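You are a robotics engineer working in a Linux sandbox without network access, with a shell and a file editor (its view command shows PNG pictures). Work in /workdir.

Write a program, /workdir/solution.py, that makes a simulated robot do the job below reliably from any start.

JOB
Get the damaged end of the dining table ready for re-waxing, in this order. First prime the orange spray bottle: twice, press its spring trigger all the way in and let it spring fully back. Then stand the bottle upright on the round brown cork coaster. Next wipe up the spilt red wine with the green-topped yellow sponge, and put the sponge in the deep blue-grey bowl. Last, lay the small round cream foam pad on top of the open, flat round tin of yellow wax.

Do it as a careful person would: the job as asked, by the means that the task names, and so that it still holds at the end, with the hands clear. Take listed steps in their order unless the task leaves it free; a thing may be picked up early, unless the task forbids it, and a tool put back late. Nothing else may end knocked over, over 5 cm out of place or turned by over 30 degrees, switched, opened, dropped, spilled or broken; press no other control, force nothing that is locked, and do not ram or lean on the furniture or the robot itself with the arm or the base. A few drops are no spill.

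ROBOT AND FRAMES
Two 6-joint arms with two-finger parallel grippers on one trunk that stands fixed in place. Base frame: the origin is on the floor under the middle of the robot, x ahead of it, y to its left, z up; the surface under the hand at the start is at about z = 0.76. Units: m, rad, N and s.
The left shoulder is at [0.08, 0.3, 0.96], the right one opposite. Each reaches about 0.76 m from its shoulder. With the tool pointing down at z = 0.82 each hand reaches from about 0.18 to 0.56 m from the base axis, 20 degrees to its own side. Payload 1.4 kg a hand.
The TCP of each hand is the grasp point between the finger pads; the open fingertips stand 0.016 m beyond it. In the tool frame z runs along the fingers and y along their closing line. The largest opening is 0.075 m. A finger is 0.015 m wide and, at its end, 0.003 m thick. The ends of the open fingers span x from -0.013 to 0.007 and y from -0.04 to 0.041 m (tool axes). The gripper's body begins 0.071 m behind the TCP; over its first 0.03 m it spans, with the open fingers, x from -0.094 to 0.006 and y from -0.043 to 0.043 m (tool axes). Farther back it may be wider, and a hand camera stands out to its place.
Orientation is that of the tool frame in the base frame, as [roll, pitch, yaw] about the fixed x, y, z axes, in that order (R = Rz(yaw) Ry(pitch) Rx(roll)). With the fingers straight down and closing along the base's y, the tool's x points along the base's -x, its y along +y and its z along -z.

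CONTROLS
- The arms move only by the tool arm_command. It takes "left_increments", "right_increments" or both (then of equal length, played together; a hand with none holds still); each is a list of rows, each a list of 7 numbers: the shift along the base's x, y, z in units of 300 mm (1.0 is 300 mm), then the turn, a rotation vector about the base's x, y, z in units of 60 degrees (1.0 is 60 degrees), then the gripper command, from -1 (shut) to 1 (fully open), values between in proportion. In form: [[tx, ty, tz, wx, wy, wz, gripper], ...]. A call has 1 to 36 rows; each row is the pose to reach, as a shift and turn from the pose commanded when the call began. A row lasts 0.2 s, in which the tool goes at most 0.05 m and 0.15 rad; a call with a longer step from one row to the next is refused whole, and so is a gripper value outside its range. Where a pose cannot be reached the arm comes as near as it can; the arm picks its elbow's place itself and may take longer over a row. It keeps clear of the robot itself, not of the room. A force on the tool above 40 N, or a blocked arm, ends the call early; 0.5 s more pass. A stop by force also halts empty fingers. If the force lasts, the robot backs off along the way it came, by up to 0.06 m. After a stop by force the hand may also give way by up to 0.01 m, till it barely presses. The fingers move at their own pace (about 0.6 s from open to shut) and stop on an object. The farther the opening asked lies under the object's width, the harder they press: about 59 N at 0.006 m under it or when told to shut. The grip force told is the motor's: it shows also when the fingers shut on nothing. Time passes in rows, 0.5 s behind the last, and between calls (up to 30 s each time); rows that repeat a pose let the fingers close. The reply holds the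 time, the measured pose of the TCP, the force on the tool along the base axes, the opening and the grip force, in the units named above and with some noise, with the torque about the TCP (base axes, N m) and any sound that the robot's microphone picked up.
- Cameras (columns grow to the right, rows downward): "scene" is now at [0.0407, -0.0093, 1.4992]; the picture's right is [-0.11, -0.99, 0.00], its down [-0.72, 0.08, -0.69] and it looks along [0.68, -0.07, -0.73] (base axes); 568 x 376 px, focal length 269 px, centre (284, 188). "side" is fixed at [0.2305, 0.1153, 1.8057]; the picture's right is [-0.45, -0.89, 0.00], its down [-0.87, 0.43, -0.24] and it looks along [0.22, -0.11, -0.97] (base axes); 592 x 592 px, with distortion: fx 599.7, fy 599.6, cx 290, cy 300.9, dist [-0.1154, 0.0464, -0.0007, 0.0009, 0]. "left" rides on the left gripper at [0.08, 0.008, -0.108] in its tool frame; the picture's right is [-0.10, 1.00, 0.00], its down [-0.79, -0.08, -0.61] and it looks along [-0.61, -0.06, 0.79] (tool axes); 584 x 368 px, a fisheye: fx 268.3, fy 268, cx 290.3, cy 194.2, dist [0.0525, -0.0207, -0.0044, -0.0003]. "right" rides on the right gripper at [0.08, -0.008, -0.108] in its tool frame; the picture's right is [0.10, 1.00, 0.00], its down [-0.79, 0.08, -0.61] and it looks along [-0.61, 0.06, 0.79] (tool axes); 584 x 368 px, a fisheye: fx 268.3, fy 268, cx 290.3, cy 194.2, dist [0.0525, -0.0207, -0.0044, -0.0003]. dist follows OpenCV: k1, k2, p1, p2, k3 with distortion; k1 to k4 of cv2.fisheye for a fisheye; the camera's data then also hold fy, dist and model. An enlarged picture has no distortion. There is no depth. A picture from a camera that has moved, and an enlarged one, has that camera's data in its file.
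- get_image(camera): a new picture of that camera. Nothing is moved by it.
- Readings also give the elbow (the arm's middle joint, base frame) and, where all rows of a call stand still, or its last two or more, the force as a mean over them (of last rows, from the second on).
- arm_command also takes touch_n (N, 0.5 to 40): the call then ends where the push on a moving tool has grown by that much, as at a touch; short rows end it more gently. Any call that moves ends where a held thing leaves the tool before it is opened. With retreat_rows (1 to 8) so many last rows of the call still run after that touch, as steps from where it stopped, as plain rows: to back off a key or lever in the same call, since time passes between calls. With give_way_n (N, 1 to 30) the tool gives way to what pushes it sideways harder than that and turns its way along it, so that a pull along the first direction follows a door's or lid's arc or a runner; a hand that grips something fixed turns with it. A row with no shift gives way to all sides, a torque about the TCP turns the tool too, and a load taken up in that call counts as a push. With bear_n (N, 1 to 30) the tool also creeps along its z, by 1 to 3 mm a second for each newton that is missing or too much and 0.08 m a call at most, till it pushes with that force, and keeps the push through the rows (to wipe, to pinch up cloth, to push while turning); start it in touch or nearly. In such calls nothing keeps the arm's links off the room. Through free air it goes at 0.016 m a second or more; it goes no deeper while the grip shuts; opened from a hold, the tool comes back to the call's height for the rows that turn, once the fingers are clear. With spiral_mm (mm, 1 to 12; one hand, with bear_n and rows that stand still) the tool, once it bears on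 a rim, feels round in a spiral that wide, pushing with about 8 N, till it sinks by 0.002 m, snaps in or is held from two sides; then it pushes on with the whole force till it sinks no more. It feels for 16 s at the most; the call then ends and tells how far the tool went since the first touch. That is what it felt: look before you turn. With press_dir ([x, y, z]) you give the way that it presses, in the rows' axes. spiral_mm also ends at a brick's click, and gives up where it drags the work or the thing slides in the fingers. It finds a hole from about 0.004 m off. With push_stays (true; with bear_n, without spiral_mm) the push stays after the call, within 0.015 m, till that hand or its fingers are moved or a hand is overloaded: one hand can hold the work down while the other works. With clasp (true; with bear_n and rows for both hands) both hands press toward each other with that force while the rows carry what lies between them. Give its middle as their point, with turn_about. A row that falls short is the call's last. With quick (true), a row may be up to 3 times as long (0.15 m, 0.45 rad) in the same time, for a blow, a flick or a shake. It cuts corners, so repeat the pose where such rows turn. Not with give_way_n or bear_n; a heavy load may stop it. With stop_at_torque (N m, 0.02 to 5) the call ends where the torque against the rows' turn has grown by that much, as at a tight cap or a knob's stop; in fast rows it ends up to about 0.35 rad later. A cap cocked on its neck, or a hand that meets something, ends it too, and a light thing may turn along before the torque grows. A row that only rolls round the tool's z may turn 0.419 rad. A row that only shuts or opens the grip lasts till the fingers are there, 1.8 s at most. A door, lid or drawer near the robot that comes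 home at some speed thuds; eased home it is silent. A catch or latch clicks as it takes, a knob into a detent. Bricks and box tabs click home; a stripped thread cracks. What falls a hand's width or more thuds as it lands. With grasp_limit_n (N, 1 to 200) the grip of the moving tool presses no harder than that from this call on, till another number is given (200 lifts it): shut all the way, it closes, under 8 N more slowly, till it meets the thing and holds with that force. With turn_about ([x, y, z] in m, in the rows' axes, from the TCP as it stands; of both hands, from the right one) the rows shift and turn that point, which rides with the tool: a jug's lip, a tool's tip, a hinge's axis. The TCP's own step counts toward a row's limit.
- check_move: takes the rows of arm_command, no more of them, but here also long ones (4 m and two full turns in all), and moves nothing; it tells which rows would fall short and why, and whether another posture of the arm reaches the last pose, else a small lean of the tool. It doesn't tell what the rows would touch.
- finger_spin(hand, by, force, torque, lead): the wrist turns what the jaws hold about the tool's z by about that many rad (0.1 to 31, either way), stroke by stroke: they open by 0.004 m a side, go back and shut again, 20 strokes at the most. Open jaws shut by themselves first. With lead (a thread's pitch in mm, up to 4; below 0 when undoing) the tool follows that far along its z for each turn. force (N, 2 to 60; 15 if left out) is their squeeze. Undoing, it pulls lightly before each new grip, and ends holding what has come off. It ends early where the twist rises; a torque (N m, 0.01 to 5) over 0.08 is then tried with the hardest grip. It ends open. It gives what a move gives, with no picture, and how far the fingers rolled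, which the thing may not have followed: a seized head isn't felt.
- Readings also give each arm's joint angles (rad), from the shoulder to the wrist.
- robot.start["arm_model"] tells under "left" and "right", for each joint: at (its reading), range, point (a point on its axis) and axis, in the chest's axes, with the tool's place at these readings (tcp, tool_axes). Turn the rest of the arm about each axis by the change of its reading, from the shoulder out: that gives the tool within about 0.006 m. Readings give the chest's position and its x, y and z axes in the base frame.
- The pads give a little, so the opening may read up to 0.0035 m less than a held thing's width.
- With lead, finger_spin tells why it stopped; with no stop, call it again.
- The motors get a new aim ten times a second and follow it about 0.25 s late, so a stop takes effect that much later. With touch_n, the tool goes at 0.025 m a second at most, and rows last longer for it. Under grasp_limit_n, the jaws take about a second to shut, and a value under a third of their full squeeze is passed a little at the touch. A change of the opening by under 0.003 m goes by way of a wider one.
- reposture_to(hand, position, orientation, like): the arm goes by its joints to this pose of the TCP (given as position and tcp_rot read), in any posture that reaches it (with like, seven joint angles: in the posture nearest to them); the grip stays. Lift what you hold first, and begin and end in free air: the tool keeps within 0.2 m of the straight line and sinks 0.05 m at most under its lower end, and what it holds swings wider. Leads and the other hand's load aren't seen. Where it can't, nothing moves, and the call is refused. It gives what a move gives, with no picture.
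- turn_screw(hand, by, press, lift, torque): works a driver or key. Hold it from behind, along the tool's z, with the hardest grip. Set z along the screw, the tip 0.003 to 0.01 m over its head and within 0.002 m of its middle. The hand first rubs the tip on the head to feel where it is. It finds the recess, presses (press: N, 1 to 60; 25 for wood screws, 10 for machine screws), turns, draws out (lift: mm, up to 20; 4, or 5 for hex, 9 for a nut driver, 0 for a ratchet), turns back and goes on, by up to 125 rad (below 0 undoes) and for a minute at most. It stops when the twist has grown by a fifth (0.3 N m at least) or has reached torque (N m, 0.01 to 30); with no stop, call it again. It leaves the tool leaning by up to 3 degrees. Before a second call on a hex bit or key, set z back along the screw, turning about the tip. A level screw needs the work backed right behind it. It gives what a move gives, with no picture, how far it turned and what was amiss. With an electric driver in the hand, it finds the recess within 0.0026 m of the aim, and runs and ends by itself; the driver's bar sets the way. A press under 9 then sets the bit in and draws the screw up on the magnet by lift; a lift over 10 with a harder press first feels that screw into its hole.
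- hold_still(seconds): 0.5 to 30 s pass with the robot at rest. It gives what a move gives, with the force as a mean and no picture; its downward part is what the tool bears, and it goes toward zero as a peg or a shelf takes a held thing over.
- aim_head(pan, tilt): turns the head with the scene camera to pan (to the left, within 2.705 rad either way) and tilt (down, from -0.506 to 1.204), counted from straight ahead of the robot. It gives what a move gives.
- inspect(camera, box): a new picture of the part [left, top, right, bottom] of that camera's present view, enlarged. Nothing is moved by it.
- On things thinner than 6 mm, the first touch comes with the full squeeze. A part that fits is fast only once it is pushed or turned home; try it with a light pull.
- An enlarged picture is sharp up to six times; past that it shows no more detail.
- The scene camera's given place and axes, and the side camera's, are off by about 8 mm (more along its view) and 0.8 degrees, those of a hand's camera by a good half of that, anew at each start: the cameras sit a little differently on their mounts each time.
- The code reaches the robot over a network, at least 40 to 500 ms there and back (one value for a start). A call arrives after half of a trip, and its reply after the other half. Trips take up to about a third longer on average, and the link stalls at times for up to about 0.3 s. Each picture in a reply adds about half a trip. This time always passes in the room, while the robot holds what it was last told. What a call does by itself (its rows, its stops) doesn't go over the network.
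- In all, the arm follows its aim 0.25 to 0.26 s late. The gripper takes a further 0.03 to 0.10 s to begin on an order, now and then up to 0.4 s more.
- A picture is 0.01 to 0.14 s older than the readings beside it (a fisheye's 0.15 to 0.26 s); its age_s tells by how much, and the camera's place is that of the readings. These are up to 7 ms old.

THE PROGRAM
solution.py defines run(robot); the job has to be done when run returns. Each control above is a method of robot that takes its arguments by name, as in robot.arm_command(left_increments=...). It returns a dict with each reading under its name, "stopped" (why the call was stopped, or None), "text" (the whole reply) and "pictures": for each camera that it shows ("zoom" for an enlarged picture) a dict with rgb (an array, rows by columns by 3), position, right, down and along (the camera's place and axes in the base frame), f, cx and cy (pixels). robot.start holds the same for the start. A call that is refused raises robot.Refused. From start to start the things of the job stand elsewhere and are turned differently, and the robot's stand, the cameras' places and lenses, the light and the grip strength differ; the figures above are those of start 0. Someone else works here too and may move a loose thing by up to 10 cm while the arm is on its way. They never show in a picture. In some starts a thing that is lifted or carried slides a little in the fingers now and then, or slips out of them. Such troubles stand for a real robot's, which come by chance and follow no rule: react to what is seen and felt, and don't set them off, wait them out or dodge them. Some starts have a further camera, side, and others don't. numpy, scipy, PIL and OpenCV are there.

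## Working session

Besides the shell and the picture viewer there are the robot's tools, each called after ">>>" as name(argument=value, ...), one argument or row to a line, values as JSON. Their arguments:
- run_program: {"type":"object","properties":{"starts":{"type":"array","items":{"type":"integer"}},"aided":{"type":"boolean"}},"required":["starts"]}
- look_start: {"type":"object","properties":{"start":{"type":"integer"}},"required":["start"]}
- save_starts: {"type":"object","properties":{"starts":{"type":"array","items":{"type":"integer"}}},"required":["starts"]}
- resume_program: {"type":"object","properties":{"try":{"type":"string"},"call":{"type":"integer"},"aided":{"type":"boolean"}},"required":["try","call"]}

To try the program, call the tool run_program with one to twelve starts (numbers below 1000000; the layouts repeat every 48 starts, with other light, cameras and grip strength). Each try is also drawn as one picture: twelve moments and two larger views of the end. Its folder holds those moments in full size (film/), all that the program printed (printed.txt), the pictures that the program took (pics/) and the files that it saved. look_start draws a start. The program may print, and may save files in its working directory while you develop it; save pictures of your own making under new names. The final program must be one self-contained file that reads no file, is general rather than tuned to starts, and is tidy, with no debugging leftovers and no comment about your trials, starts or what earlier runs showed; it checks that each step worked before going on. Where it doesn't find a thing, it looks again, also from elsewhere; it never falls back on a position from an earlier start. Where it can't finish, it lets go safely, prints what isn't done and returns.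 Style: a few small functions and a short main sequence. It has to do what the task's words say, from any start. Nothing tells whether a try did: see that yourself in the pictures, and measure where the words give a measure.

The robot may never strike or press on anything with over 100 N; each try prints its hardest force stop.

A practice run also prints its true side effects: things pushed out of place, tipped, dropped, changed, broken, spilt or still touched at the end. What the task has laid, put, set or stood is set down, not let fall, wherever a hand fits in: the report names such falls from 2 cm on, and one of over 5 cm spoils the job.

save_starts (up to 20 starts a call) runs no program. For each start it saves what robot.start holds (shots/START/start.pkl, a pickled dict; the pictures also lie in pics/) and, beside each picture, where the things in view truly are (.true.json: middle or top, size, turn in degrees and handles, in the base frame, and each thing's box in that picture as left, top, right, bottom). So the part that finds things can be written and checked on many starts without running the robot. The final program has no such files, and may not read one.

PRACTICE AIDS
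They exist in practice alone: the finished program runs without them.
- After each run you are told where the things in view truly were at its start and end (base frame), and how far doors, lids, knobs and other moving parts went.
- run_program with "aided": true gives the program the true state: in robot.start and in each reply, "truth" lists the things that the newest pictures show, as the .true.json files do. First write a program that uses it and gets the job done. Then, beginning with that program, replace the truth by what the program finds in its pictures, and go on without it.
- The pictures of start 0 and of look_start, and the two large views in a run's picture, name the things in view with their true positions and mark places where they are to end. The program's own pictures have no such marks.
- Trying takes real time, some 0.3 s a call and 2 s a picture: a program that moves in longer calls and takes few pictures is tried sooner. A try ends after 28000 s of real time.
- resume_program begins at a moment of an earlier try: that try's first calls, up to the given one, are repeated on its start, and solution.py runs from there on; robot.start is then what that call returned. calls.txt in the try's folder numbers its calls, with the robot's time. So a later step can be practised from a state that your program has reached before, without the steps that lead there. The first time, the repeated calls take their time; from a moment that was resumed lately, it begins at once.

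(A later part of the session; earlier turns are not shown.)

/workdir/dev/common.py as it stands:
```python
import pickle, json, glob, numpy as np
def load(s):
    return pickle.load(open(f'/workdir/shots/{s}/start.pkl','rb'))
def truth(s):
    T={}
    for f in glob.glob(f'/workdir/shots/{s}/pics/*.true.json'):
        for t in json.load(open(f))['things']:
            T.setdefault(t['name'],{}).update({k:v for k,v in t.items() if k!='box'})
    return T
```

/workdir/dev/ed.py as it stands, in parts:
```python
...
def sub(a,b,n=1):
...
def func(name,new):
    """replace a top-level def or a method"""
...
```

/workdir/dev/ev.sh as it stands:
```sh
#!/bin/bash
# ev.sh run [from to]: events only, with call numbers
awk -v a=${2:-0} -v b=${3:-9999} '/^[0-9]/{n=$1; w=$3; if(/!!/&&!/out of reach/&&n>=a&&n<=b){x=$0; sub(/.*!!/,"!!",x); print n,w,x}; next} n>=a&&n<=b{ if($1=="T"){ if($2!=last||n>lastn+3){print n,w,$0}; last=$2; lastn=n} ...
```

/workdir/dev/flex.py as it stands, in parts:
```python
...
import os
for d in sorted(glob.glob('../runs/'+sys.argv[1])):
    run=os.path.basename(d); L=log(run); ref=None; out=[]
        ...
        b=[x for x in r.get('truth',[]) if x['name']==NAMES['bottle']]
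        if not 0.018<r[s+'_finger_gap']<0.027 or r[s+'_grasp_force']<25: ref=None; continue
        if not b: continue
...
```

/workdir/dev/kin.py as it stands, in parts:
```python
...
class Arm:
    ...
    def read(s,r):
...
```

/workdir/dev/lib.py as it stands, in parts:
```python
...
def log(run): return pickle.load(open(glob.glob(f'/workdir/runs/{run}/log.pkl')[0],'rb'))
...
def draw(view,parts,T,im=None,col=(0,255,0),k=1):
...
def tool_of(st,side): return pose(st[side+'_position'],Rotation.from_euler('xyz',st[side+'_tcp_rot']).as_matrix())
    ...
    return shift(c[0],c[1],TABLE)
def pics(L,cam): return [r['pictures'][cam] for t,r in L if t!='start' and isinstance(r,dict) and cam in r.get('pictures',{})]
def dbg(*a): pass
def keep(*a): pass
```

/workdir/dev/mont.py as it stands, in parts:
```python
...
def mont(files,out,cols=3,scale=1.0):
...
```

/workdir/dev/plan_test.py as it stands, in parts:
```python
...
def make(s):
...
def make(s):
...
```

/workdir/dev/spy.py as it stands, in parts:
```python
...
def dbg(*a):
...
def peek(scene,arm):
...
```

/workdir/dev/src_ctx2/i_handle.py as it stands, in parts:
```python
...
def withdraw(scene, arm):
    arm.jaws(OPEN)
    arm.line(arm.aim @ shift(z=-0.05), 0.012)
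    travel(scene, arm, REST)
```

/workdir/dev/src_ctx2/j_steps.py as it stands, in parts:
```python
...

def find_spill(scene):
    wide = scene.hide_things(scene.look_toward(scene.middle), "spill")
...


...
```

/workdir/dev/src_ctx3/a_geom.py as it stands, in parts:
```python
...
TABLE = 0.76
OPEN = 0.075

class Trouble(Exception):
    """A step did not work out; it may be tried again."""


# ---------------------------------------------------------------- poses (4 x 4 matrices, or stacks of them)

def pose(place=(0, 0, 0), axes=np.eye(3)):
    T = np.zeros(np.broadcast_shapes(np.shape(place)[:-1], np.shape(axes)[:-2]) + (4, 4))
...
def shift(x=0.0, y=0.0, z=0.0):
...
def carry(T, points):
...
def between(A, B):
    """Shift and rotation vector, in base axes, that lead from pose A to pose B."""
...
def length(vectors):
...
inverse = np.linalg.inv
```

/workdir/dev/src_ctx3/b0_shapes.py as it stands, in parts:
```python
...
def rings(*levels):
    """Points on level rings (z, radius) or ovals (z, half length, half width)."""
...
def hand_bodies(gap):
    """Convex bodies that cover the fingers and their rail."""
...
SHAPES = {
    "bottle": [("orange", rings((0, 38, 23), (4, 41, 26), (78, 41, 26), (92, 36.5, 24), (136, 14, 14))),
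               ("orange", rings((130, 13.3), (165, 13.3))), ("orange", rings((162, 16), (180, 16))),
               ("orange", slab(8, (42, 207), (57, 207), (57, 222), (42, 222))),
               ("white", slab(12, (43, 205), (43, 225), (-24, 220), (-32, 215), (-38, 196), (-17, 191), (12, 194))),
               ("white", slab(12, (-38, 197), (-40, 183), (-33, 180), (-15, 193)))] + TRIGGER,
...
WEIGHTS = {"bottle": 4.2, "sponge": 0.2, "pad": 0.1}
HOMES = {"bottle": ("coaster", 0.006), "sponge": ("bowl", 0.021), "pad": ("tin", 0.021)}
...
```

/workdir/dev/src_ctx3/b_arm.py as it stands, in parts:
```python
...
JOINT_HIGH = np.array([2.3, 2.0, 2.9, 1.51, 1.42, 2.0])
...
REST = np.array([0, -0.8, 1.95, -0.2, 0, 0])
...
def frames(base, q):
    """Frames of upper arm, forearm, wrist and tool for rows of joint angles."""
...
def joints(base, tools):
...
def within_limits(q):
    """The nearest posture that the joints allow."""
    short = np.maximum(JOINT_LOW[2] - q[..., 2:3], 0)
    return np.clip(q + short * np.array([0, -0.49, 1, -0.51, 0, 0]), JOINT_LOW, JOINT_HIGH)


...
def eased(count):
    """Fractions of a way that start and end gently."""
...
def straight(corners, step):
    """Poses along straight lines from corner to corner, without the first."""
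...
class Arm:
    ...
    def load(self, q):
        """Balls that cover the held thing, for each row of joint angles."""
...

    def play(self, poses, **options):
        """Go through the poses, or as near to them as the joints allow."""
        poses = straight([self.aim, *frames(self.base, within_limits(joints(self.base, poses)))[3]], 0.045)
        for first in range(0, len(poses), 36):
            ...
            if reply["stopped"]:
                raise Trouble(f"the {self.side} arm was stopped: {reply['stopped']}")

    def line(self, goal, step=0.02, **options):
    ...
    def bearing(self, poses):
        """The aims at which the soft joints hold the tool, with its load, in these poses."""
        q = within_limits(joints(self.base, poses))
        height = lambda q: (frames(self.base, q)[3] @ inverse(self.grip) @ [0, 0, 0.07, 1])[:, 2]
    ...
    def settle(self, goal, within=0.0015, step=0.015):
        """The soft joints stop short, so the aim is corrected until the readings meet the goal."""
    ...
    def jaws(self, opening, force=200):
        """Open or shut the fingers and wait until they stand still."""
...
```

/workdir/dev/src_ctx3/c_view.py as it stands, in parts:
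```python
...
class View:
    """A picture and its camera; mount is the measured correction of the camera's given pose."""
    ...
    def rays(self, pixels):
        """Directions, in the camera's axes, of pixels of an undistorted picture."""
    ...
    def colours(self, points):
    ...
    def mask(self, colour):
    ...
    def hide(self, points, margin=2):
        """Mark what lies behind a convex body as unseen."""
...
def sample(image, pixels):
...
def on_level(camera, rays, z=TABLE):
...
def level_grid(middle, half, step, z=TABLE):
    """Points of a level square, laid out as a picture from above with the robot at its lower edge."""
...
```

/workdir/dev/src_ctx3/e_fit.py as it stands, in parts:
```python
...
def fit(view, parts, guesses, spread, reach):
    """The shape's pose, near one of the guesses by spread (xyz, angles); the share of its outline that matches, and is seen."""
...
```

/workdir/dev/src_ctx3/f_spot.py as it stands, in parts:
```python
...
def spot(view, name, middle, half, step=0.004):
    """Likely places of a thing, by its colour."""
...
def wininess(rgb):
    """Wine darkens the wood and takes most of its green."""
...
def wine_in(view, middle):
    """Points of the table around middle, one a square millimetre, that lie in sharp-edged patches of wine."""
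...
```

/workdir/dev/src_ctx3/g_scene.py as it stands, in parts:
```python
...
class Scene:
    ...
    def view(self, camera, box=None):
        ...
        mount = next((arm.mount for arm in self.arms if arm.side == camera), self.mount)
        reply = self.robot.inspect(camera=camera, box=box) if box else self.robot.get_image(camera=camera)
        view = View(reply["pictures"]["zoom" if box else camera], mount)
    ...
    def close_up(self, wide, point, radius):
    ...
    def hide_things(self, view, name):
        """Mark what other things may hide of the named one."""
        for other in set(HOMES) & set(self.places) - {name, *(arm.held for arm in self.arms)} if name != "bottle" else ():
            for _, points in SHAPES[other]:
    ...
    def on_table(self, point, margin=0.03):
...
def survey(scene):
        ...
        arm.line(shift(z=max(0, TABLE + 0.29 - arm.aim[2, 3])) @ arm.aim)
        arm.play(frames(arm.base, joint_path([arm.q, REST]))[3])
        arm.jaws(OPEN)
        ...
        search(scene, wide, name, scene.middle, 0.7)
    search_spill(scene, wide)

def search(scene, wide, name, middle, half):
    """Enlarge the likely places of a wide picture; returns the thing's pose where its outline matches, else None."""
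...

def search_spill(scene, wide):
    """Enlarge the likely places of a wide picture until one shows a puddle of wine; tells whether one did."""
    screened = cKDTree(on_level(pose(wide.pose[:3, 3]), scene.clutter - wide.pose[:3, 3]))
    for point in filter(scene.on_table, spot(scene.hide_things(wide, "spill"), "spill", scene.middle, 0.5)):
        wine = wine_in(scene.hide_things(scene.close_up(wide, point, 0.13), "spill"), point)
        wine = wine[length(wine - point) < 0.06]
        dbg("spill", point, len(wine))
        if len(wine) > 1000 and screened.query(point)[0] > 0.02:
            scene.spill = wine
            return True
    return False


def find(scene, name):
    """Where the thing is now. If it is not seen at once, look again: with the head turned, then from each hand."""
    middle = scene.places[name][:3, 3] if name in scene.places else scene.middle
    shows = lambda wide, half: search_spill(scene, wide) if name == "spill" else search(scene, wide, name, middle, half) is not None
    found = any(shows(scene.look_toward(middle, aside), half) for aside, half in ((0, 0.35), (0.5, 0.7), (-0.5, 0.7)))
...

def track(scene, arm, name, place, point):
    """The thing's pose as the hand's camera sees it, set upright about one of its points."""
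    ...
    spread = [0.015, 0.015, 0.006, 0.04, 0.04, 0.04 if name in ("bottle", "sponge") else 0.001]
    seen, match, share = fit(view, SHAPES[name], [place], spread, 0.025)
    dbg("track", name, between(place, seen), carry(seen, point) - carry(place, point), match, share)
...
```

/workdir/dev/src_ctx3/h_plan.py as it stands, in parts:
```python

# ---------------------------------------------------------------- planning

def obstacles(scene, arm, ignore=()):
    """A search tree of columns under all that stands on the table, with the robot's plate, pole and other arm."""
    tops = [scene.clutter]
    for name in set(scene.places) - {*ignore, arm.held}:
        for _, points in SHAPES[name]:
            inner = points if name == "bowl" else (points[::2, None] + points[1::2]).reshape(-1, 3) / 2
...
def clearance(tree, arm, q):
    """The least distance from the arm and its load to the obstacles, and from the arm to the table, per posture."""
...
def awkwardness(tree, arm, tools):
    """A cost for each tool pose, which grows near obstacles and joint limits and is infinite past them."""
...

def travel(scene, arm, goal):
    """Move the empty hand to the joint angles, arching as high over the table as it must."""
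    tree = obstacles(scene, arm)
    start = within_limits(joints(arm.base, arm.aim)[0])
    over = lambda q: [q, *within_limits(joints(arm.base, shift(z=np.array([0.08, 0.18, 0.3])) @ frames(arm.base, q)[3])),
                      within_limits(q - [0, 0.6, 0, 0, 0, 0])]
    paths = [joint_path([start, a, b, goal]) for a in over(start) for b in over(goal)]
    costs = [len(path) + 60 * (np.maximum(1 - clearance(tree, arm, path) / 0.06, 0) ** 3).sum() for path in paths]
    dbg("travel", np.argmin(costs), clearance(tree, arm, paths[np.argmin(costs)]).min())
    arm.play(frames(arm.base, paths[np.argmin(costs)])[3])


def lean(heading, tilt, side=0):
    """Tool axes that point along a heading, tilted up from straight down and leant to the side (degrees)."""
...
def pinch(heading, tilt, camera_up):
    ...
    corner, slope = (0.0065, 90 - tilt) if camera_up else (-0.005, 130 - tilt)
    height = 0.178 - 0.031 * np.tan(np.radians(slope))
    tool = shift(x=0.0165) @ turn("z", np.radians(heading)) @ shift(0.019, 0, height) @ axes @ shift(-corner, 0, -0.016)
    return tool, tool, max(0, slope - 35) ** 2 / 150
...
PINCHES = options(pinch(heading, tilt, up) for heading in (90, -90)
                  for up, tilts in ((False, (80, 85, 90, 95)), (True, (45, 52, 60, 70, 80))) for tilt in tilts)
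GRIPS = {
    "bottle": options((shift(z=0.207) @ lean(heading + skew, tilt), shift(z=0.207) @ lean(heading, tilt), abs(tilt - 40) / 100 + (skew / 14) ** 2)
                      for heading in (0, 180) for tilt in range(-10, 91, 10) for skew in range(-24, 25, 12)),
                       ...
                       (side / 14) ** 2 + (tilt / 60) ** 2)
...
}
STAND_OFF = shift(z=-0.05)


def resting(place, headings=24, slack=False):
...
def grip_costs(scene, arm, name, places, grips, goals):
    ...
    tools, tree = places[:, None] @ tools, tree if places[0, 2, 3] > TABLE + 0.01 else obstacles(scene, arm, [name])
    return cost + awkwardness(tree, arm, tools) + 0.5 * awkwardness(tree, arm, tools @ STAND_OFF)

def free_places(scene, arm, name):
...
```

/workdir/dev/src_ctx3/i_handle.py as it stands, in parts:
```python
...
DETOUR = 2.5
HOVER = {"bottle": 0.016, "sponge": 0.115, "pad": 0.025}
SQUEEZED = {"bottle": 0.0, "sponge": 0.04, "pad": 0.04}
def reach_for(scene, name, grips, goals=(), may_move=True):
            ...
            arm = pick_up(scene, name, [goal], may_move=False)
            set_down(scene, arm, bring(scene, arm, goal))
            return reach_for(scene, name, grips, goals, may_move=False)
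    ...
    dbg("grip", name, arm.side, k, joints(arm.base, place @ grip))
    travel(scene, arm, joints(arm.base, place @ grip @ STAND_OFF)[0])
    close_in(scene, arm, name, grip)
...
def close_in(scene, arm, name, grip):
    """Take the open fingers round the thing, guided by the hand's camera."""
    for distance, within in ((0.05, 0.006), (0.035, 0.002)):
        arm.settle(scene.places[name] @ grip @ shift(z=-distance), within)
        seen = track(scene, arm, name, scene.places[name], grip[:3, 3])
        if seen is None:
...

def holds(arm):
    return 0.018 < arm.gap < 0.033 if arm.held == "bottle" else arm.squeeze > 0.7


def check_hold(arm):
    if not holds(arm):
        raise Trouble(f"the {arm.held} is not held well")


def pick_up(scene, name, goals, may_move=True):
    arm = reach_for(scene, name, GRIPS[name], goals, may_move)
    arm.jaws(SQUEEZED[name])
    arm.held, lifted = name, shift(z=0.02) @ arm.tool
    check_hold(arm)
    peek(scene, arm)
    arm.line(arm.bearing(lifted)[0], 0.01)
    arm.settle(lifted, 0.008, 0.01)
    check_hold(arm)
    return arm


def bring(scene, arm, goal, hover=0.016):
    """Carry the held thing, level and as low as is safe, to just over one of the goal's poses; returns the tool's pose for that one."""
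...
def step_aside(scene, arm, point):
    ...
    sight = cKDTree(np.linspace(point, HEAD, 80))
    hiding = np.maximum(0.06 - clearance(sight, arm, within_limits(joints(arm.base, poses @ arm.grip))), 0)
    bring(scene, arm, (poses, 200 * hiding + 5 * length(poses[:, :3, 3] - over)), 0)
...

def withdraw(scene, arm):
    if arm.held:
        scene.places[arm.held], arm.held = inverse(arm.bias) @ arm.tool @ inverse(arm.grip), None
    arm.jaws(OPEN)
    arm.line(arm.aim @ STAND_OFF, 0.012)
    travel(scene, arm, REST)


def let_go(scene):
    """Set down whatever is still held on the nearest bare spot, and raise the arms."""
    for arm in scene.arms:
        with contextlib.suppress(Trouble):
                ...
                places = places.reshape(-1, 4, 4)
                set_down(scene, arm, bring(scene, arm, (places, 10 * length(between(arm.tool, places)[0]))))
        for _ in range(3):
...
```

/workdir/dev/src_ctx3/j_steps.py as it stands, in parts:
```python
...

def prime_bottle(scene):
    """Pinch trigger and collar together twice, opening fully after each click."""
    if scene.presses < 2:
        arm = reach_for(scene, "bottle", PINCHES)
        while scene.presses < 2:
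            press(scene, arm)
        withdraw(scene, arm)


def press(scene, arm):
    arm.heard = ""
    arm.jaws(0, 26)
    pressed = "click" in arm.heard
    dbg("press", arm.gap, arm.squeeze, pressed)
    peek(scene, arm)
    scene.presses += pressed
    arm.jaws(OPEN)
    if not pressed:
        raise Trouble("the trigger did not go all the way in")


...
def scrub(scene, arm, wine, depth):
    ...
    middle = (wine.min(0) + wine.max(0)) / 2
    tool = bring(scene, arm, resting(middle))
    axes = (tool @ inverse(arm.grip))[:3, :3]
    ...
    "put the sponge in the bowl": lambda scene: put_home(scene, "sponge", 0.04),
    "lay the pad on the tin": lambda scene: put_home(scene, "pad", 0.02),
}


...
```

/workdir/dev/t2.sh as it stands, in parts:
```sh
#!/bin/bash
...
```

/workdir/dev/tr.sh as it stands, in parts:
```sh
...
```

View /workdir/dev/m.png

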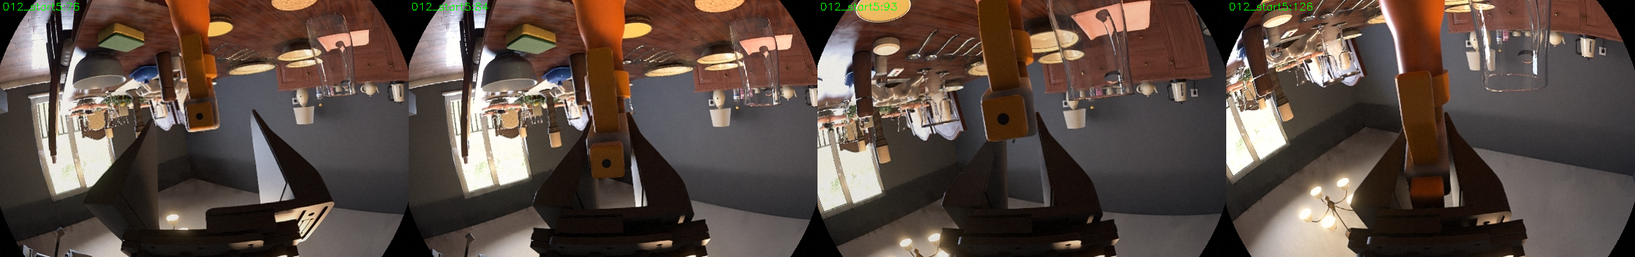

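```bash
cd /workdir/dev; ./t2.sh 012_start1 121 131; ./ev.sh 012_start1 132 150 | head; ./t2.sh 012_start35 240 250; cat > inhand.py <<'EOF'
exec(open('lib.py').read())
import os
ims=[]
for d in sorted(glob.glob('../runs/'+sys.argv[1])):
    run=os.path.basename(d); L=log(run); M=[r for t,r in L if t=='mounts'][0]; grip=None
    for t,r in L:
        if t=='track' and r[0]=='bottle': seen=r[3]; grip=None
        if t=='get_image' and r['kw']['camera']!='scene':
            s=r['kw']['camera']; st=r['state']
            if not 0.018<st[s+'_finger_gap']<0.027: continue
            T=tool_of(st,s); first=grip is None
            if first: grip=inverse(seen)@T
            v=View(r['pictures'][s],M[1+(s=='right')])
            for b in hand_bodies(st[s+'_finger_gap']): v.hide(carry(T,b),3)
            P=T@inverse(grip); S,m,sh=fit(v,SHAPES['bottle'],[P],[0.012]*3+[0.06,0.06,0.06],0.02)
            print(run,r['n'],'*' if first else ' ','head',np.round(1000*(carry(S,[0,0,.2])-carry(P,[0,0,.2]))),'foot',np.round(1000*(S-P)[:3,3]),'%.2f %.2f'%(m,sh))
            if first: grip=inverse(S)@T
            im=v.rgb.copy(); draw(v,SHAPES['bottle'],P,im,(255,0,0)); draw(v,SHAPES['bottle'],S,im); cv2.putText(im,run[2:]+':%d'%r['n'],(145,14),0,0.5,(0,255,0)); ims.append(im[:300,140:440])
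mont(ims,'m.png',7,0.85)
EOF
python3 inhand.py '01[12]*'
```

```text
122 pick_up>line R n5 d[1.6 1.4 27.5] p[.615 -.035 .802] F[6.7 3.1 -2.4] .0405/3.5 
 T spo [.626, -.031, .784] .805
123 settle>line R n2 d[3.1 .7 9.6] p[.617 -.035 .809] F[-.5 .2 -2.2] .0405/2.9 
 T spo [.628, -.03, .79] .811
 # bring 43.269 .919 [[.042 .96 1.249 .419 -.109 -.191]] [.002 -.001 .001]
124 scrub>bring R n9 d[-4.8 -2. 96.7] p[.619 -.034 .928] F[-2.7 -2.5 .4] .0405/3.7 
 T spo [.631, -.028, .911] .932
125 scrub>bring R n18 d[-6.6 -232.4 1.2] p[.61 -.266 .924] F[-8.7 -.6 -1.6] .0403/1.8 
 T spo [.612, -.257, .902] .934
126 scrub>bring R n10 d[.2 . -119.9] p[.627 -.266 .862] F[-3.3 . -1.4] .0400/1.1 !! stopped in row 8 (right hand):
 T spo [.62, -.26, .839] .889
 T bowl [.654, -.277, .804] -37.0 1
 # TROUBLE the right arm was stopped: stopped in row 8 (right hand): the held thing left the tool; the commanded pose is now the measur
 # bring 12.156 .882 [[.355 1.174 .832 .618 -.084 -.146]] [.002 -.001 .001]
127 let_go>bring R n2 d[.8 .1 21.3] p[.625 -.265 .877] F[2. -1. -1.9] .0400/1.0 
 T spo [.62, -.26, .852] .901
 T bowl [.655, -.277, .803] -37.0 0
128 let_go>bring R n14 d[-14.2 178. 1.] p[.612 -.089 .899] F[-1.3 -1.3 2.1] .0398/.0 
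 T spo [.658, -.276, .814] .862
 T bowl [.656, -.275, .803] -32.0 0
129 withdraw>jaws R n2 d[-. -. .] p[.61 -.089 .891] F[-4.5 -.9 .] .0747/.0
 T spo [.658, -.275, .814] .862
130 withdraw>line R n7 d[-21.8 -12.6 43.2] p[.589 -.1 .923] F[5.2 1.9 .1] .0747/.1 
 # travel 20 .018
131 withdraw>travel R n36 d[-251.4 -189.1 475.3] p[.335 -.29 1.407] F[1.1 -1.7 3.3] .0747/.0 
240 settle>line L n7 d[27.6 .9 -23.8] p[.598 -.021 .777] F[-6.1 4.3 1.2] .0750/.0 
241 pick_up>jaws L n2 d[-. . .] p[.6 -.021 .779] F[-6.7 3.8 .8] .0403/8.5 !! stopped in row 2 (left hand): t
 T pad [.603, -.025, .773] .787
243 pick_up>line L n4 d[.5 -.3 20.9] p[.596 -.018 .786] F[1. -1.5 -1.7] .0387/3.9 
 T pad [.6, -.021, .775] .791
244 settle>line L n3 d[3.6 -2.1 13.2] p[.6 -.021 .8] F[10.1 -8.2 -4.5] .0381/3.6 
 T pad [.604, -.025, .789] .805
 # bring 58.83 .897 [[-.123 1.364 .569 .377 .539 .524]] [.004 .004 -.004]
245 hover_home>bring L n8 d[-3.3 1.3 84.4] p[.6 -.022 .802] F[7.8 -6.6 -.7] .0434/2.9 !! stopped in row 2 (left hand
 T pad [.604, -.025, .791] .807
 # TROUBLE the left arm was stopped: stopped in row 2 (left hand): the held thing left the tool; the commanded pose is now the measured
 # bring .98 .802 [[-.613 1.112 1.123 .119 -.376 -.351]] [.004 .004 -.004]
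246 let_go>bring L n1 d[1. 4.7 -10.6] p[.602 -.019 .8] F[-2.7 2.2 1.8] .0415/.0 
 T pad [.606, -.023, .79] .806
247 withdraw>jaws L n2 d[. . .] p[.602 -.019 .799] F[-5.8 3.4 1.4] .0750/.0
 T pad [.605, -.024, .772] .784
248 withdraw>line L n7 d[-37.6 4. 32.7] p[.563 -.011 .814] F[4.9 -2.5 -1.1] .0750/.1 
 T pad [.604, -.021, .772] .784
 # travel 5 .018
249 withdraw>travel L n36 d[-252.7 313.1 578.7] p[.311 .299 1.404] F[.9 1.4 1.5] .0750/.0 
250 withdraw>travel L n1 d[-. . .] p[.311 .3 1.404] F[.3 .3 1.5] .0750/.1 
011_start0 113 * head [ 3.  1. -2.] foot [-2.  8. -1.] 0.40 0.53
011_start0 120   head [ 0. -1.  1.] foot [-5.  0.  1.] 0.43 0.54
011_start2 62 * head [-1. -2.  1.] foot [-0.  0.  1.] 0.73 0.38
011_start2 69   head [-0.  1.  0.] foot [ 4. -1.  0.] 0.40 0.39
011_start2 178 * head [ 0. -3.  2.] foot [-4.  0.  3.] 0.81 0.47
011_start2 188   head [ 1. -1. -0.] foot [ 3. -4. -0.] 0.60 0.47
011_start46 100 * head [ 2. -1. -0.] foot [-1.  1. -0.] 0.75 0.49
011_start46 104   head [ 2. -1. -0.] foot [-3.  1.  0.] 0.59 0.49
012_start1 83 * head [ 4. -4.  3.] foot [ 2. -5.  3.] 0.52 0.45
012_start1 90   head [-0. -0.  1.] foot [-4.  3.  1.] 0.52 0.44
012_start35 84 * head [ 4.  2. -9.] foot [ 3.  3. -9.] 0.22 0.28
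012_start35 90   head [-5. -4. 10.] foot [-3. -5. 10.] 0.41 0.17
012_start40 62 * head [ 0. -1.  0.] foot [-0. -1.  0.] 0.62 0.45
012_start40 67   head [ 6. -2. -2.] foot [ 5. -2. -2.] 0.43 0.46
012_start40 119 * head [ 3. -1. -3.] foot [ 1.  1. -3.] 0.65 0.49
012_start40 126   head [-2. -0.  5.] foot [1. 2. 5.] 0.60 0.47
012_start5 84 * head [  8. -10.   1.] foot [ 3. -7.  1.] 0.57 0.38
012_start5 93   head [-13.   6. -15.] foot [-19.  -7. -15.] 0.40 0.43
012_start5 126 * head [-1. -4.  6.] foot [ 1. -1.  6.] 0.44 0.18
012_start5 133   head [ 0.  1. -3.] foot [-3. -2. -2.] 0.60 0.18
```

```bash
cd /workdir/dev; cat > e1.py <<'EOF'
from ed import *
sub('''class Trouble(Exception):
    """A step did not work out; it may be tried again."""
''','''class Trouble(Exception):
    """A step did not work out; it may be tried again."""


class Slip(Trouble):
    """The fingers felt their load go."""
''')
sub('''                raise Trouble(f"the {self.side} arm was stopped: {reply['stopped']}")''',
    '''                raise (Slip if "left the tool" in reply["stopped"] else Trouble)(reply["stopped"])''')
func('joint_path','''
def joint_path(corners, step=0.09):
    return np.concatenate([a + (b - a) * eased(int(length((b - a) * JOINT_SWEEP) / step) + 1) for a, b in zip(corners, corners[1:])])


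def routes(arm, start, goal):
    """Ways between two postures: arches of the joints and, with a load, level ways at several heights."""
    posture = lambda tools: within_limits(joints(arm.base, tools))
    over = lambda q: [q, *posture(shift(z=np.array([0.08, 0.18, 0.3])) @ frames(arm.base, q)[3]), *within_limits(q + SWINGS)]
    ways = [joint_path([start, a, b, goal], 2.5 * PACE[arm.held]) for a in over(start) for b in over(goal)]
    A, B = frames(arm.base, [start, goal])[3]
    for z in max(A[2, 3], B[2, 3]) + np.array([0, 0.02, 0.04, 0.07, 0.11, 0.16]) if arm.held else ():
        ways.append(posture(straight([A, shift(z=z - A[2, 3]) @ A, shift(z=z - B[2, 3]) @ B, B], PACE[arm.held])))
    return [np.vstack([start, way]) for way in ways]


def judge(tree, arm, way):
    """A way's cost, and how far it cuts into the room that its ends leave. A load is best carried level and low."""
    apart = clearance(tree, arm, way)
    effort, cut = 1 + 60 * np.maximum(1 - apart / 0.06, 0) ** 3, min(apart[0], apart[-1], 0.015) - apart.min()
    if arm.held:
        low = (arm.load(way) @ [0, 0, 1, -1]).min(1) - TABLE
        slant = 1 - (frames(arm.base, way)[3] @ inverse(arm.grip))[:, 2, 2]
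        effort, cut = effort + 20 * low + 30 * WEIGHTS[arm.held] * slant, max(cut, min(low[0], low[-1], 0.03) - low.min() - 0.002)
    return effort[1:] @ length(np.diff(way, axis=0) * JOINT_SWEEP) + 1000 * cut, cut
''')
func('travel','''
def travel(scene, arm, goal):
    """Move the hand to the joint angles by the best of the ways."""
    tree = obstacles(scene, arm, ["coaster"])
    ways = routes(arm, within_limits(arm.q), goal)
    costs, cuts = np.transpose([judge(tree, arm, way) for way in ways])
    best = costs.argmin()
    dbg("travel", best, costs[best], cuts[best], clearance(tree, arm, ways[best]).min())
    if cuts[best] > 0.02 and goal is not REST:
        raise Trouble(f"the {arm.side} hand's way is blocked")
    tools = frames(arm.base, ways[best])[3]
    arm.play(arm.bearing(tools) if arm.held else tools)
''')
sub('''# ---------------------------------------------------------------- planning
''','''# ---------------------------------------------------------------- planning

JOINT_SWEEP = np.array([1.5, 1.5, 1.2, 1, 1, 1])
SWINGS = np.array([(yaw, -0.6, 0, 0, 0, 0) for yaw in (0, 0.2, -0.2)])
PACE = {None: 0.036, "bottle": 0.012, "sponge": 0.02, "pad": 0.02}

''')
func('bring','''
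def bring(scene, arm, goal, hover):
    """Carry the held thing to just over the best of the goal's poses; returns the tool's pose for that one."""
    tools = goal[0] @ arm.grip
    costs = awkwardness(obstacles(scene, arm, ["coaster"] + ["tin"] * (arm.held == "pad")), arm, tools)
    costs += goal[1] + 0.3 * length(between(arm.tool, tools)[1])
    tool = tools[costs.argmin()]
    dbg("bring", costs.min(), joints(arm.base, tool), arm.bias[:3, 3])
    if costs.min() == np.inf:
        raise Trouble(f"the {arm.held} cannot be brought to its place with this grip")
    for _ in range(3):
        with contextlib.suppress(Slip):
            travel(scene, arm, within_limits(joints(arm.base, shift(z=hover) @ tool))[0])
            check_hold(arm)
            return arm.bias @ tool
        check_hold(arm)
    raise Trouble(f"the {arm.held} keeps slipping")
''')
func('holds','''
def holds(arm):
    """Foam tells by pushing back, at the latest when it is squeezed a little more."""
    if arm.held == "bottle":
        return 0.018 < arm.gap < 0.033
    if arm.squeeze < 1 and arm.opening > 0.025:
        arm.jaws(arm.opening - 0.004)
    return arm.squeeze > 0.7
''')
func('pick_up','''
def pick_up(scene, name, goals, may_move=True):
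    arm = reach_for(scene, name, GRIPS[name], goals, may_move)
    arm.jaws(SQUEEZED[name])
    arm.held, lifted = name, shift(z=LIFT[name]) @ arm.tool
    check_hold(arm)
    peek(scene, arm)
    with contextlib.suppress(Slip):
        arm.line(arm.bearing(lifted)[0], 0.01)
    check_hold(arm)
    arm.settle(lifted, 0.008, 0.01)
    return arm
''')
sub('''HOVER = {"bottle": 0.016, "sponge": 0.115, "pad": 0.025}''','''LIFT = {"bottle": 0.038, "sponge": 0.018, "pad": 0.018}
HOVER = {"bottle": 0.034, "sponge": 0.115, "pad": 0.025}''')
sub('set_down(scene, arm, bring(scene, arm, goal))','set_down(scene, arm, bring(scene, arm, goal, LIFT[name]))')
sub('(places, 10 * length(between(arm.tool, places)[0]))))','(places, 10 * length(between(arm.tool, places)[0])), LIFT[arm.held]))')
sub('tool = bring(scene, arm, resting(middle))','tool = bring(scene, arm, resting(middle), LIFT["sponge"])')
# pinch
sub('height = 0.178 - 0.031','height = 0.175 - 0.031')
sub('shift(0.019, 0, height)','shift(0.017, 0, height)')
sub('''STAND_OFF = shift(z=-0.05)

''','''

def stand_off(grips):
    return shift(z=-0.07 if grips is PINCHES else -0.05)

''')
sub('0.5 * awkwardness(tree, arm, tools @ STAND_OFF)','0.5 * awkwardness(tree, arm, tools @ stand_off(grips))')
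sub('place @ grip @ STAND_OFF','place @ grip @ stand_off(grips)')
sub('''    arm.line(arm.aim @ STAND_OFF, 0.012)''','''    arm.line(arm.aim @ shift(z=-0.05), 0.012)''')
sub('''            press(scene, arm)
        withdraw(scene, arm)''','''            press(scene, arm)
        arm.line(shift(z=-0.01) @ arm.aim, 0.005)
        arm.settle(arm.tool @ shift(z=-0.03), 0.006, 0.008)
        withdraw(scene, arm)''')
EOF
python3 e1.py; cat > t.py <<'EOF'
exec(open('plan_test.py').read())
import time
for s in (1,6,32,35,44):
    sc=make(s); P=sc.places; del P['sponge']
    poses,costs=home(sc,'bottle'); k=np.argmin(costs); P['bottle']=poses[k]
    arm=sc.arms[0]; ps,ex=home(sc,'pad'); tools,sq,c=GRIPS['pad']
    places=np.concatenate([P['pad'][None],free_places(sc,arm,'pad')]); G=grip_costs(sc,arm,'pad',places,GRIPS['pad'],[(ps,ex)]); i,j=np.unravel_index(G.argmin(),G.shape)
    arm.held='pad'; arm.grip=sq[j]; arm.gap=0.04; start=joints(arm.base,shift(z=0.018)@places[i]@tools[j])[0]
    T=ps@arm.grip; A=awkwardness(obstacles(sc,arm,['coaster','tin']),arm,T)+ex; goal=within_limits(joints(arm.base,shift(z=0.025)@T[A.argmin()]))[0]
    t=time.time(); tree=obstacles(sc,arm,['coaster']); W=routes(arm,start,goal); J=np.array([judge(tree,arm,w) for w in W]); b=J[:,0].argmin(); cl=clearance(tree,arm,W[b])
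    print(s,'G %.1f'%G.min(),j%8,'route',b,divmod(b,7),J[b],'cl',cl[[0,-1]],cl.min().round(3),'top',frames(arm.base,W[b])[3][:,2,3].max().round(2),'%.1fs'%(time.time()-t))
    arm.held=None; arm.gap=.075; P['pad']=ps[A.argmin()]; tree=obstacles(sc,arm,['coaster','pad','tin'])
    q=joints(arm.base,T[A.argmin()]@shift(z=-np.linspace(0,0.05,6))); print('   back',clearance(tree,arm,q))
    W=routes(arm,q[-1],REST); J=np.array([judge(tree,arm,w) for w in W]); b=J[:,0].argmin(); print('   rest',divmod(b,7),J[b])
EOF
python3 t.py
```

```text
1 G 2.0 4 route 24 (np.int64(3), np.int64(3)) [15.917 -0.002] cl [0.048 0.025] 0.025 top 1.07 0.4s
   back [0.025 0.023 0.021 0.02  0.019 0.012]
   rest (np.int64(4), np.int64(0)) [9.152 0.   ]
6 G 7.0 5 route 11 (np.int64(1), np.int64(4)) [27.854  0.   ] cl [0.038 0.011] 0.011 top 1.23 0.7s
   back [ 0.011  0.014  0.01   0.007  0.005 -0.001]
   rest (np.int64(5), np.int64(0)) [11.132  0.   ]
32 G 6.6 5 route 1 (np.int64(0), np.int64(1)) [ 5.958 -0.002] cl [0.038 0.018] 0.018 top 0.91 0.8s
   back [0.009 0.017 0.023 0.03  0.034 0.039]
   rest (np.int64(4), np.int64(0)) [-20.808  -0.024]
35 G 5.0 4 route 19 (np.int64(2), np.int64(5)) [28.257  0.   ] cl [0.048 0.006] 0.006 top 1.22 0.6s
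   back [ 0.006  0.006  0.005 -0.    -0.006 -0.005]
   rest (np.int64(5), np.int64(0)) [11.804  0.   ]
44 G 3.6 4 route 1 (np.int64(0), np.int64(1)) [ 5.439 -0.002] cl [0.048 0.025] 0.025 top 0.9 0.5s
   back [0.025 0.027 0.028 0.028 0.029 0.028]
   rest (np.int64(6), np.int64(0)) [-9.167 -0.013]
```

```bash
cd /workdir/dev; cat > e1.py <<'EOF'
from ed import *
sub('1000 * cut, cut','1000 * max(cut, 0), cut')
sub('JOINT_LOW, JOINT_HIGH)','JOINT_LOW + 1e-4, JOINT_HIGH - 1e-4)')
func('withdraw','''
def withdraw(scene, arm):
    """Open the hand, draw it back or up, whichever is freer, and raise the arm."""
    if arm.held:
        scene.places[arm.held], arm.held = inverse(arm.bias) @ arm.tool @ inverse(arm.grip), None
    arm.jaws(OPEN)
    exits = arm.nearest(shift(z=np.array([0, 0.025, 0.04])) @ arm.tool @ shift(z=np.array([-0.05, -0.025, 0])))
    apart = clearance(obstacles(scene, arm), arm, joints(arm.base, exits))
    arm.line(exits[np.minimum(apart, 0.015).argmax()], 0.012)
    travel(scene, arm, REST)
''')
sub('''    def play(self''','''    def posture(self, poses):
        """The joint angles that come nearest to each of the tool poses."""
        return within_limits(joints(self.base, poses))

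    def nearest(self, poses):
        return frames(self.base, self.posture(poses))[3]

    def play(self''')
sub('*frames(self.base, within_limits(joints(self.base, poses)))[3]]','*self.nearest(poses)]')
sub('q = within_limits(joints(self.base, poses))','q = self.posture(poses)')
sub('''    posture = lambda tools: within_limits(joints(arm.base, tools))
''','')
sub('*posture(shift','*arm.posture(shift'); sub('append(posture(','append(arm.posture(')
sub('within_limits(joints(arm.base, shift(z=hover) @ tool))[0]','arm.posture(shift(z=hover) @ tool)[0]')
sub('within_limits(joints(arm.base, poses @ arm.grip))','arm.posture(poses @ arm.grip)')
sub('''    tools = goal[0] @ arm.grip
    costs = awkwardness(obstacles(scene, arm, ["coaster"] + ["tin"] * (arm.held == "pad")), arm, tools)
''','''    tree, tools = obstacles(scene, arm, ["coaster"] + ["tin"] * (arm.held == "pad")), goal[0] @ arm.grip
    costs = awkwardness(tree, arm, tools) + 0.5 * awkwardness(tree, arm, arm.nearest(shift(z=hover) @ tools))
''')
func('prime_bottle','''
def prime_bottle(scene):
    """Pinch trigger and collar together twice, then slip the fingers out from under the spray head."""
    if scene.presses < 2:
        arm = reach_for(scene, "bottle", PINCHES)
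        while scene.presses < 2 and press(scene, arm):
            scene.presses += 1
        arm.line(shift(z=-0.01) @ arm.aim, 0.005)
        arm.settle(arm.tool @ shift(z=-0.045), 0.006, 0.008)
        withdraw(scene, arm)
    if scene.presses < 2:
        raise Trouble("the trigger did not go all the way in")
''')
func('press','''
def press(scene, arm):
    """Squeeze and open fully; tells whether the pump clicked at the end of its stroke."""
    arm.heard = ""
    arm.jaws(0, 26)
    pressed = "click" in arm.heard
    dbg("press", arm.gap, arm.squeeze, pressed)
    peek(scene, arm)
    arm.jaws(OPEN)
    return pressed
''')
sub('''    for distance, within in ((0.05, 0.006), (0.035, 0.002)):
        arm.settle(scene.places[name] @ grip @ shift(z=-distance), within)
        seen = track(scene, arm, name, scene.places[name], grip[:3, 3])''','''    for distance, within, reach in ((0.05, 0.006, 0.025), (0.035, 0.002, 0.01)):
        arm.settle(scene.places[name] @ grip @ shift(z=-distance), within)
        seen = track(scene, arm, name, scene.places[name], grip[:3, 3], reach)''')
sub('def track(scene, arm, name, place, point):','def track(scene, arm, name, place, point, reach=0.025):')
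sub('[place], spread, 0.025)','[place], spread, reach)')
sub('''"pad", 0.02),
''','''"pad", 0.02),
    "leave the bottle standing on the coaster": lambda scene: put_home(scene, "bottle", 0.025),
''')
EOF
python3 e1.py; cat > jumps.py <<'EOF'
import glob,re,sys,numpy as np
for f in sorted(glob.glob('../runs/'+sys.argv[1]+'/trace.txt')):
    last={}; n=''
    for l in open(f):
        if l[0].isdigit(): n=' '.join(l.split()[:3]); continue
        m=re.match(r'\s+T (\w+) \[([-\d.]+), ([-\d.]+), ([-\d.]+)\]',l)
        if m:
            p=np.array(list(map(float,m.groups()[1:]))); k=m.group(1)
            if k in last and np.hypot(*(p-last[k][0])[:2])>0.02 and not re.search('bring|scrub',n): print(f[8:-10],k,last[k][1],'->',n,np.round(p-last[k][0],3))
            last[k]=(p,n.split()[0])
EOF
python3 jumps.py '0*'
```

```text
009_start46 spo 123 -> 124 212.4 wipe>line [-0.059 -0.081  0.035]
009_start46 spo 129 -> 130 221.9 wipe [ 0.003  0.024 -0.006]
009_start46 spo 132 -> 133 226.2 wipe>line [-0.056 -0.116  0.036]
009_start46 spo 138 -> 139 236.5 wipe [ 0.005  0.025 -0.006]
009_start46 spo 141 -> 142 240.9 wipe>line [-0.056 -0.115  0.032]
009_start46 spo 150 -> 151 255.0 wipe>line [-0.035 -0.078  0.039]
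010_start2 bot 178 -> 179 251.5 wipe>line [-0.054  0.069  0.004]
010_start2 spo 178 -> 179 251.5 wipe>line [-0.084  0.08   0.018]
010_start2 bot 184 -> 186 260.4 wipe [0.008 0.026 0.   ]
010_start2 spo 185 -> 186 260.4 wipe [ 0.005  0.028 -0.006]
010_start2 spo 188 -> 189 263.3 wipe>line [-0.048  0.044  0.042]
010_start2 spo 195 -> 196 273.4 wipe [ 0.002  0.02  -0.005]
010_start2 spo 198 -> 199 276.2 wipe>line [-0.05   0.042  0.045]
010_start2 spo 204 -> 205 286.6 wipe [-0.021 -0.006 -0.006]
010_start2 spo 207 -> 208 289.7 wipe>line [-0.027  0.073  0.041]
010_start4 spo 169 -> 170 279.7 wipe>line [-0.062 -0.081  0.026]
010_start4 spo 178 -> 179 292.8 wipe>line [-0.049 -0.088  0.042]
010_start4 spo 189 -> 190 309.6 wipe>line [-0.05  -0.089  0.046]
010_start4 spo 196 -> 198 323.7 wipe>line [-0.024 -0.011  0.025]
010_start4 spo 198 -> 199 325.6 wipe>line [-0.036 -0.072  0.041]
010_start46 spo 140 -> 141 231.6 wipe>line [-0.059 -0.074  0.039]
010_start46 spo 146 -> 147 240.7 wipe [ 0.005  0.028 -0.001]
010_start46 spo 149 -> 150 245.0 wipe>line [-0.062 -0.11   0.043]
010_start46 spo 155 -> 156 255.9 wipe [ 0.007  0.032 -0.002]
010_start46 spo 158 -> 159 260.3 wipe>line [-0.062 -0.113  0.042]
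010_start46 spo 165 -> 167 276.1 wipe>line [-0.023 -0.012  0.028]
010_start46 spo 167 -> 168 278.0 wipe>line [-0.032 -0.072  0.04 ]
011_start0 pad 311 -> 312 407.7 set_down>settle>line [0.02  0.036 0.   ]
011_start46 spo 185 -> 186 310.5 set_down>settle>line [-0.004 -0.041 -0.018]
011_start46 spo 188 -> 190 316.2 achieve>let_go>set_down [ 0.001  0.032 -0.01 ]
011_start46 spo 214 -> 216 363.2 wipe_spill>pick_up>line [0.001 0.035 0.02 ]
011_start46 spo 216 -> 217 365.0 pick_up>settle>line [-0.006 -0.033 -0.01 ]
011_start46 spo 236 -> 238 407.5 put_home>settle>line [-0.011  0.031  0.002]
011_start46 pad 276 -> 278 471.3 put_home>pick_up>line [ 0.009 -0.028  0.009]
011_start46 pad 278 -> 279 473.0 pick_up>settle>line [-0.006  0.023  0.004]
011_start46 pad 282 -> 285 482.7 put_home>settle>line [-0.015  0.034  0.   ]
011_start46 pad 289 -> 291 490.2 achieve>put_home>set_down [ 0.012 -0.017 -0.005]
012_start30 bot 66 -> 67 117.1 prime_bottle>withdraw>travel [ 0.102 -0.024 -0.09 ]
012_start32 bot 72 -> 74 125.5 prime_bottle>withdraw>line [-0.02   0.003  0.   ]
012_start32 bot 74 -> 75 133.7 prime_bottle>withdraw>travel [ 0.1    0.24  -0.086]
012_start35 bot 291 -> 292 491.5 set_down>withdraw>line [-0.024  0.029 -0.005]
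```

```bash
cd /workdir/dev; cat > e1.py <<'EOF'
from ed import *
func('search_spill','''
def search_spill(scene, wide):
    """Enlarge the likely places of a wide picture and take the one most like a puddle of wine; tells whether one is."""
    screened = cKDTree(on_level(pose(wide.pose[:3, 3]), scene.clutter - wide.pose[:3, 3]))
    points = spot(scene.hide_things(wide, "spill"), "spill", scene.middle, 0.5)
    best = least = 0.3
    for point in [point for point in points if scene.on_table(point) and screened.query(point)[0] > 0.02][:4]:
        view = scene.hide_things(scene.close_up(wide, point, 0.13), "spill")
        wine = wine_in(view, point)
        wine = wine[length(wine - point) < 0.06]
        score = puddle_score(view, wine) if len(wine) > 800 else 0
        dbg("spill", point, len(wine), score)
        keep("spill", (point, view.pose, view.open))
        if score > best:
            best, scene.spill = score, wine
    return best > least
''')
s=open('src/f_spot.py').read()
open('src/f_spot.py','w').write(s+'''

def puddle_score(view, wine):
    """The share of directions in which the patch ends sharply on bare wood; a shadow clings to what casts it."""
    spokes = wine.mean(0) + rings((0, 1))[:, None] * np.arange(10, 56)[:, None]
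    level, pixels = cv2.blur(wininess(view.colours(spokes)), (3, 1)), view.pixels(spokes)
    seen, wood = sample(view.open, pixels) > 0.99, sample(view.mask("not wood"), pixels) < 0.5
    edged = ((level[:, :-6] - level[:, 6:] > 0.2) & (seen & wood)[:, 6:]).any(1)
    return edged.sum() / ((edged | seen.all(1)).sum() + 4)
''')
sub('''        for other in set(HOMES) & set(self.places) - {name, *(arm.held for arm in self.arms)} if name != "bottle" else ():''',
'''        screens = {"spill": SHAPES, "bottle": ()}.get(name, HOMES)
        for other in set(screens) & set(self.places) - {name, *(arm.held for arm in self.arms)}:''')
EOF
python3 e1.py; cat > sp3.py <<'EOF'
exec(open('lib.py').read())
import os
ims=[]
for d in sorted(sum((glob.glob('../runs/'+a) for a in sys.argv[2:]),[])):
    run=os.path.basename(d); L=log(run); m=[r for t,r in L if t=='mounts'][0][0]; done=[]
    for i,(t,r) in enumerate(L):
        if t=='inspect' and ('search_spill' in r['stack'] or 'find_spill' in r['stack']):
            v=View(r['pictures']['zoom'],m); c=on_level(v.pose,v.rays(np.array(v.rgb.shape[1::-1])/2))
            if L[i+1][0]=='spill': c,v.pose,v.open=L[i+1][1]
            if any(length(c-x)<0.02 for x in done) and sys.argv[1]!='all': continue
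            done.append(c)
            g=level_grid(c,0.09,0.001); im=np.uint8(255*(v.colours(g)/255)**0.7)
            p=wine_in(v,c); p=p[length(p-c)<0.06]
            if len(p)<300 and sys.argv[1]=='big': continue
            k=np.zeros(im.shape[:2],np.uint8); ij=np.round((g[0,0]-p)[:,:2]*1000).astype(int); k[ij[:,0],ij[:,1]]=1
            im[cv2.dilate(k,np.ones((7,7)))>cv2.dilate(k,np.ones((5,5)))]=(0,255,0)
            cv2.putText(im,'%s %d %.2f'%(run[9:],len(p),puddle_score(v,p) if len(p) else 0),(3,14),0,0.45,(255,255,255)); ims.append(im)
mont(ims,'m.png',10,0.85)
EOF
python3 sp3.py one '01[012]*'
```

```text
(no output)
```

View /workdir/dev/m.png

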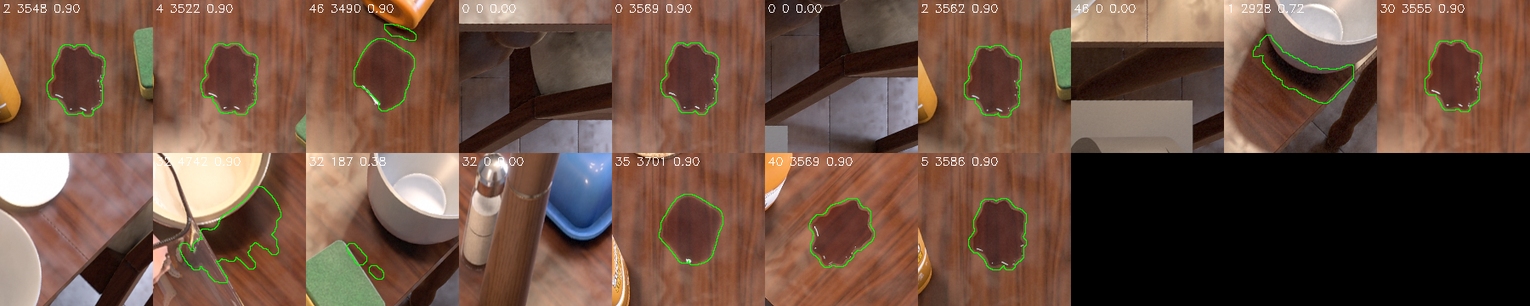

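```bash
cd /workdir/dev; cat > e1.py <<'EOF'
from ed import *
func('puddle_score','''
def puddle_score(view, wine):
    """A puddle is roundish and has even wood all round it; a shadow clings to what casts it."""
    middle, radius = wine.mean(0), np.sqrt(len(wine) / np.pi)
    ring = middle + rings((0, 1))[:, None] * (radius + np.arange(14, 20))
    level = wininess(view.colours(ring)).mean(1)
    seen = sample(view.open, view.pixels(ring)).min(1) > 0.99
    wood = seen & (abs(np.median(wininess(view.colours(wine[None]))) - level - 0.55) < 0.42)
    return np.mean(1000 * length(wine - middle) < radius) ** 3 * wood.sum() / (seen.sum() + 3)
''')
EOF
python3 e1.py; sed -i 's/^            k=np.zeros/            if len(p): ring=p.mean(0)+rings((0,1))[:,None]*(np.sqrt(len(p)\/np.pi)+np.arange(14,20)); print(run,len(p),"%.2f"%puddle_score(v,p),np.percentile(np.median(wininess(v.colours(p[None])))-wininess(v.colours(ring)).mean(1),[5,25,50,75,95]).round(2))\n&/' sp3.py; python3 sp3.py one '01[012]*'
```

```text
Traceback (most recent call last):
  File "/workdir/dev/sp3.py", line 15, in <module>
    if len(p): ring=p.mean(0)+rings((0,1))[:,None]*(np.sqrt(len(p)/np.pi)+np.arange(14,20)); print(run,len(p),"%.2f"%puddle_score(v,p),np.percentile(np.median(wininess(v.colours(p[None])))-wininess(v.colours(ring)).mean(1),[5,25,50,75,95]).round(2))
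                              ~~~~~~~~~~~~~~~~~~~~^^~~~~~~~~~~~~~~~~~~~~~~~~~~~~~~~~~~~~~~~
ValueError: operands could not be broadcast together with shapes (36,1,3) (6,) 
```

```bash
cd /workdir/dev; sed -i 's/(radius + np.arange(14, 20))$/(radius + np.arange(14, 20)[:, None])/' src/f_spot.py; sed -i 's/+np.arange(14,20))/+np.arange(14,20)[:,None])/' sp3.py; python3 sp3.py one '01[012]*'
```

```text
010_start2 3548 0.66 [0.52 0.55 0.61 0.69 0.75]
010_start4 3522 0.65 [0.51 0.56 0.61 0.68 0.79]
010_start46 3490 0.57 [-0.21  0.43  0.49  0.56  0.65]
011_start0 3569 0.66 [0.53 0.58 0.64 0.69 0.71]
011_start2 3562 0.66 [0.53 0.58 0.61 0.69 0.74]
012_start1 2928 0.14 [-0.01  0.43  0.51  0.62  1.23]
012_start30 3555 0.66 [0.56 0.6  0.66 0.71 0.76]
012_start32 4742 0.19 [0.17 0.28 0.45 0.89 1.29]
012_start32 187 0.01 [-0.04  0.12  0.26  1.35  1.41]
012_start35 3701 0.75 [0.46 0.51 0.55 0.61 0.67]
012_start40 3569 0.66 [0.54 0.59 0.63 0.69 0.77]
012_start5 3586 0.67 [0.57 0.62 0.69 0.72 0.76]
```

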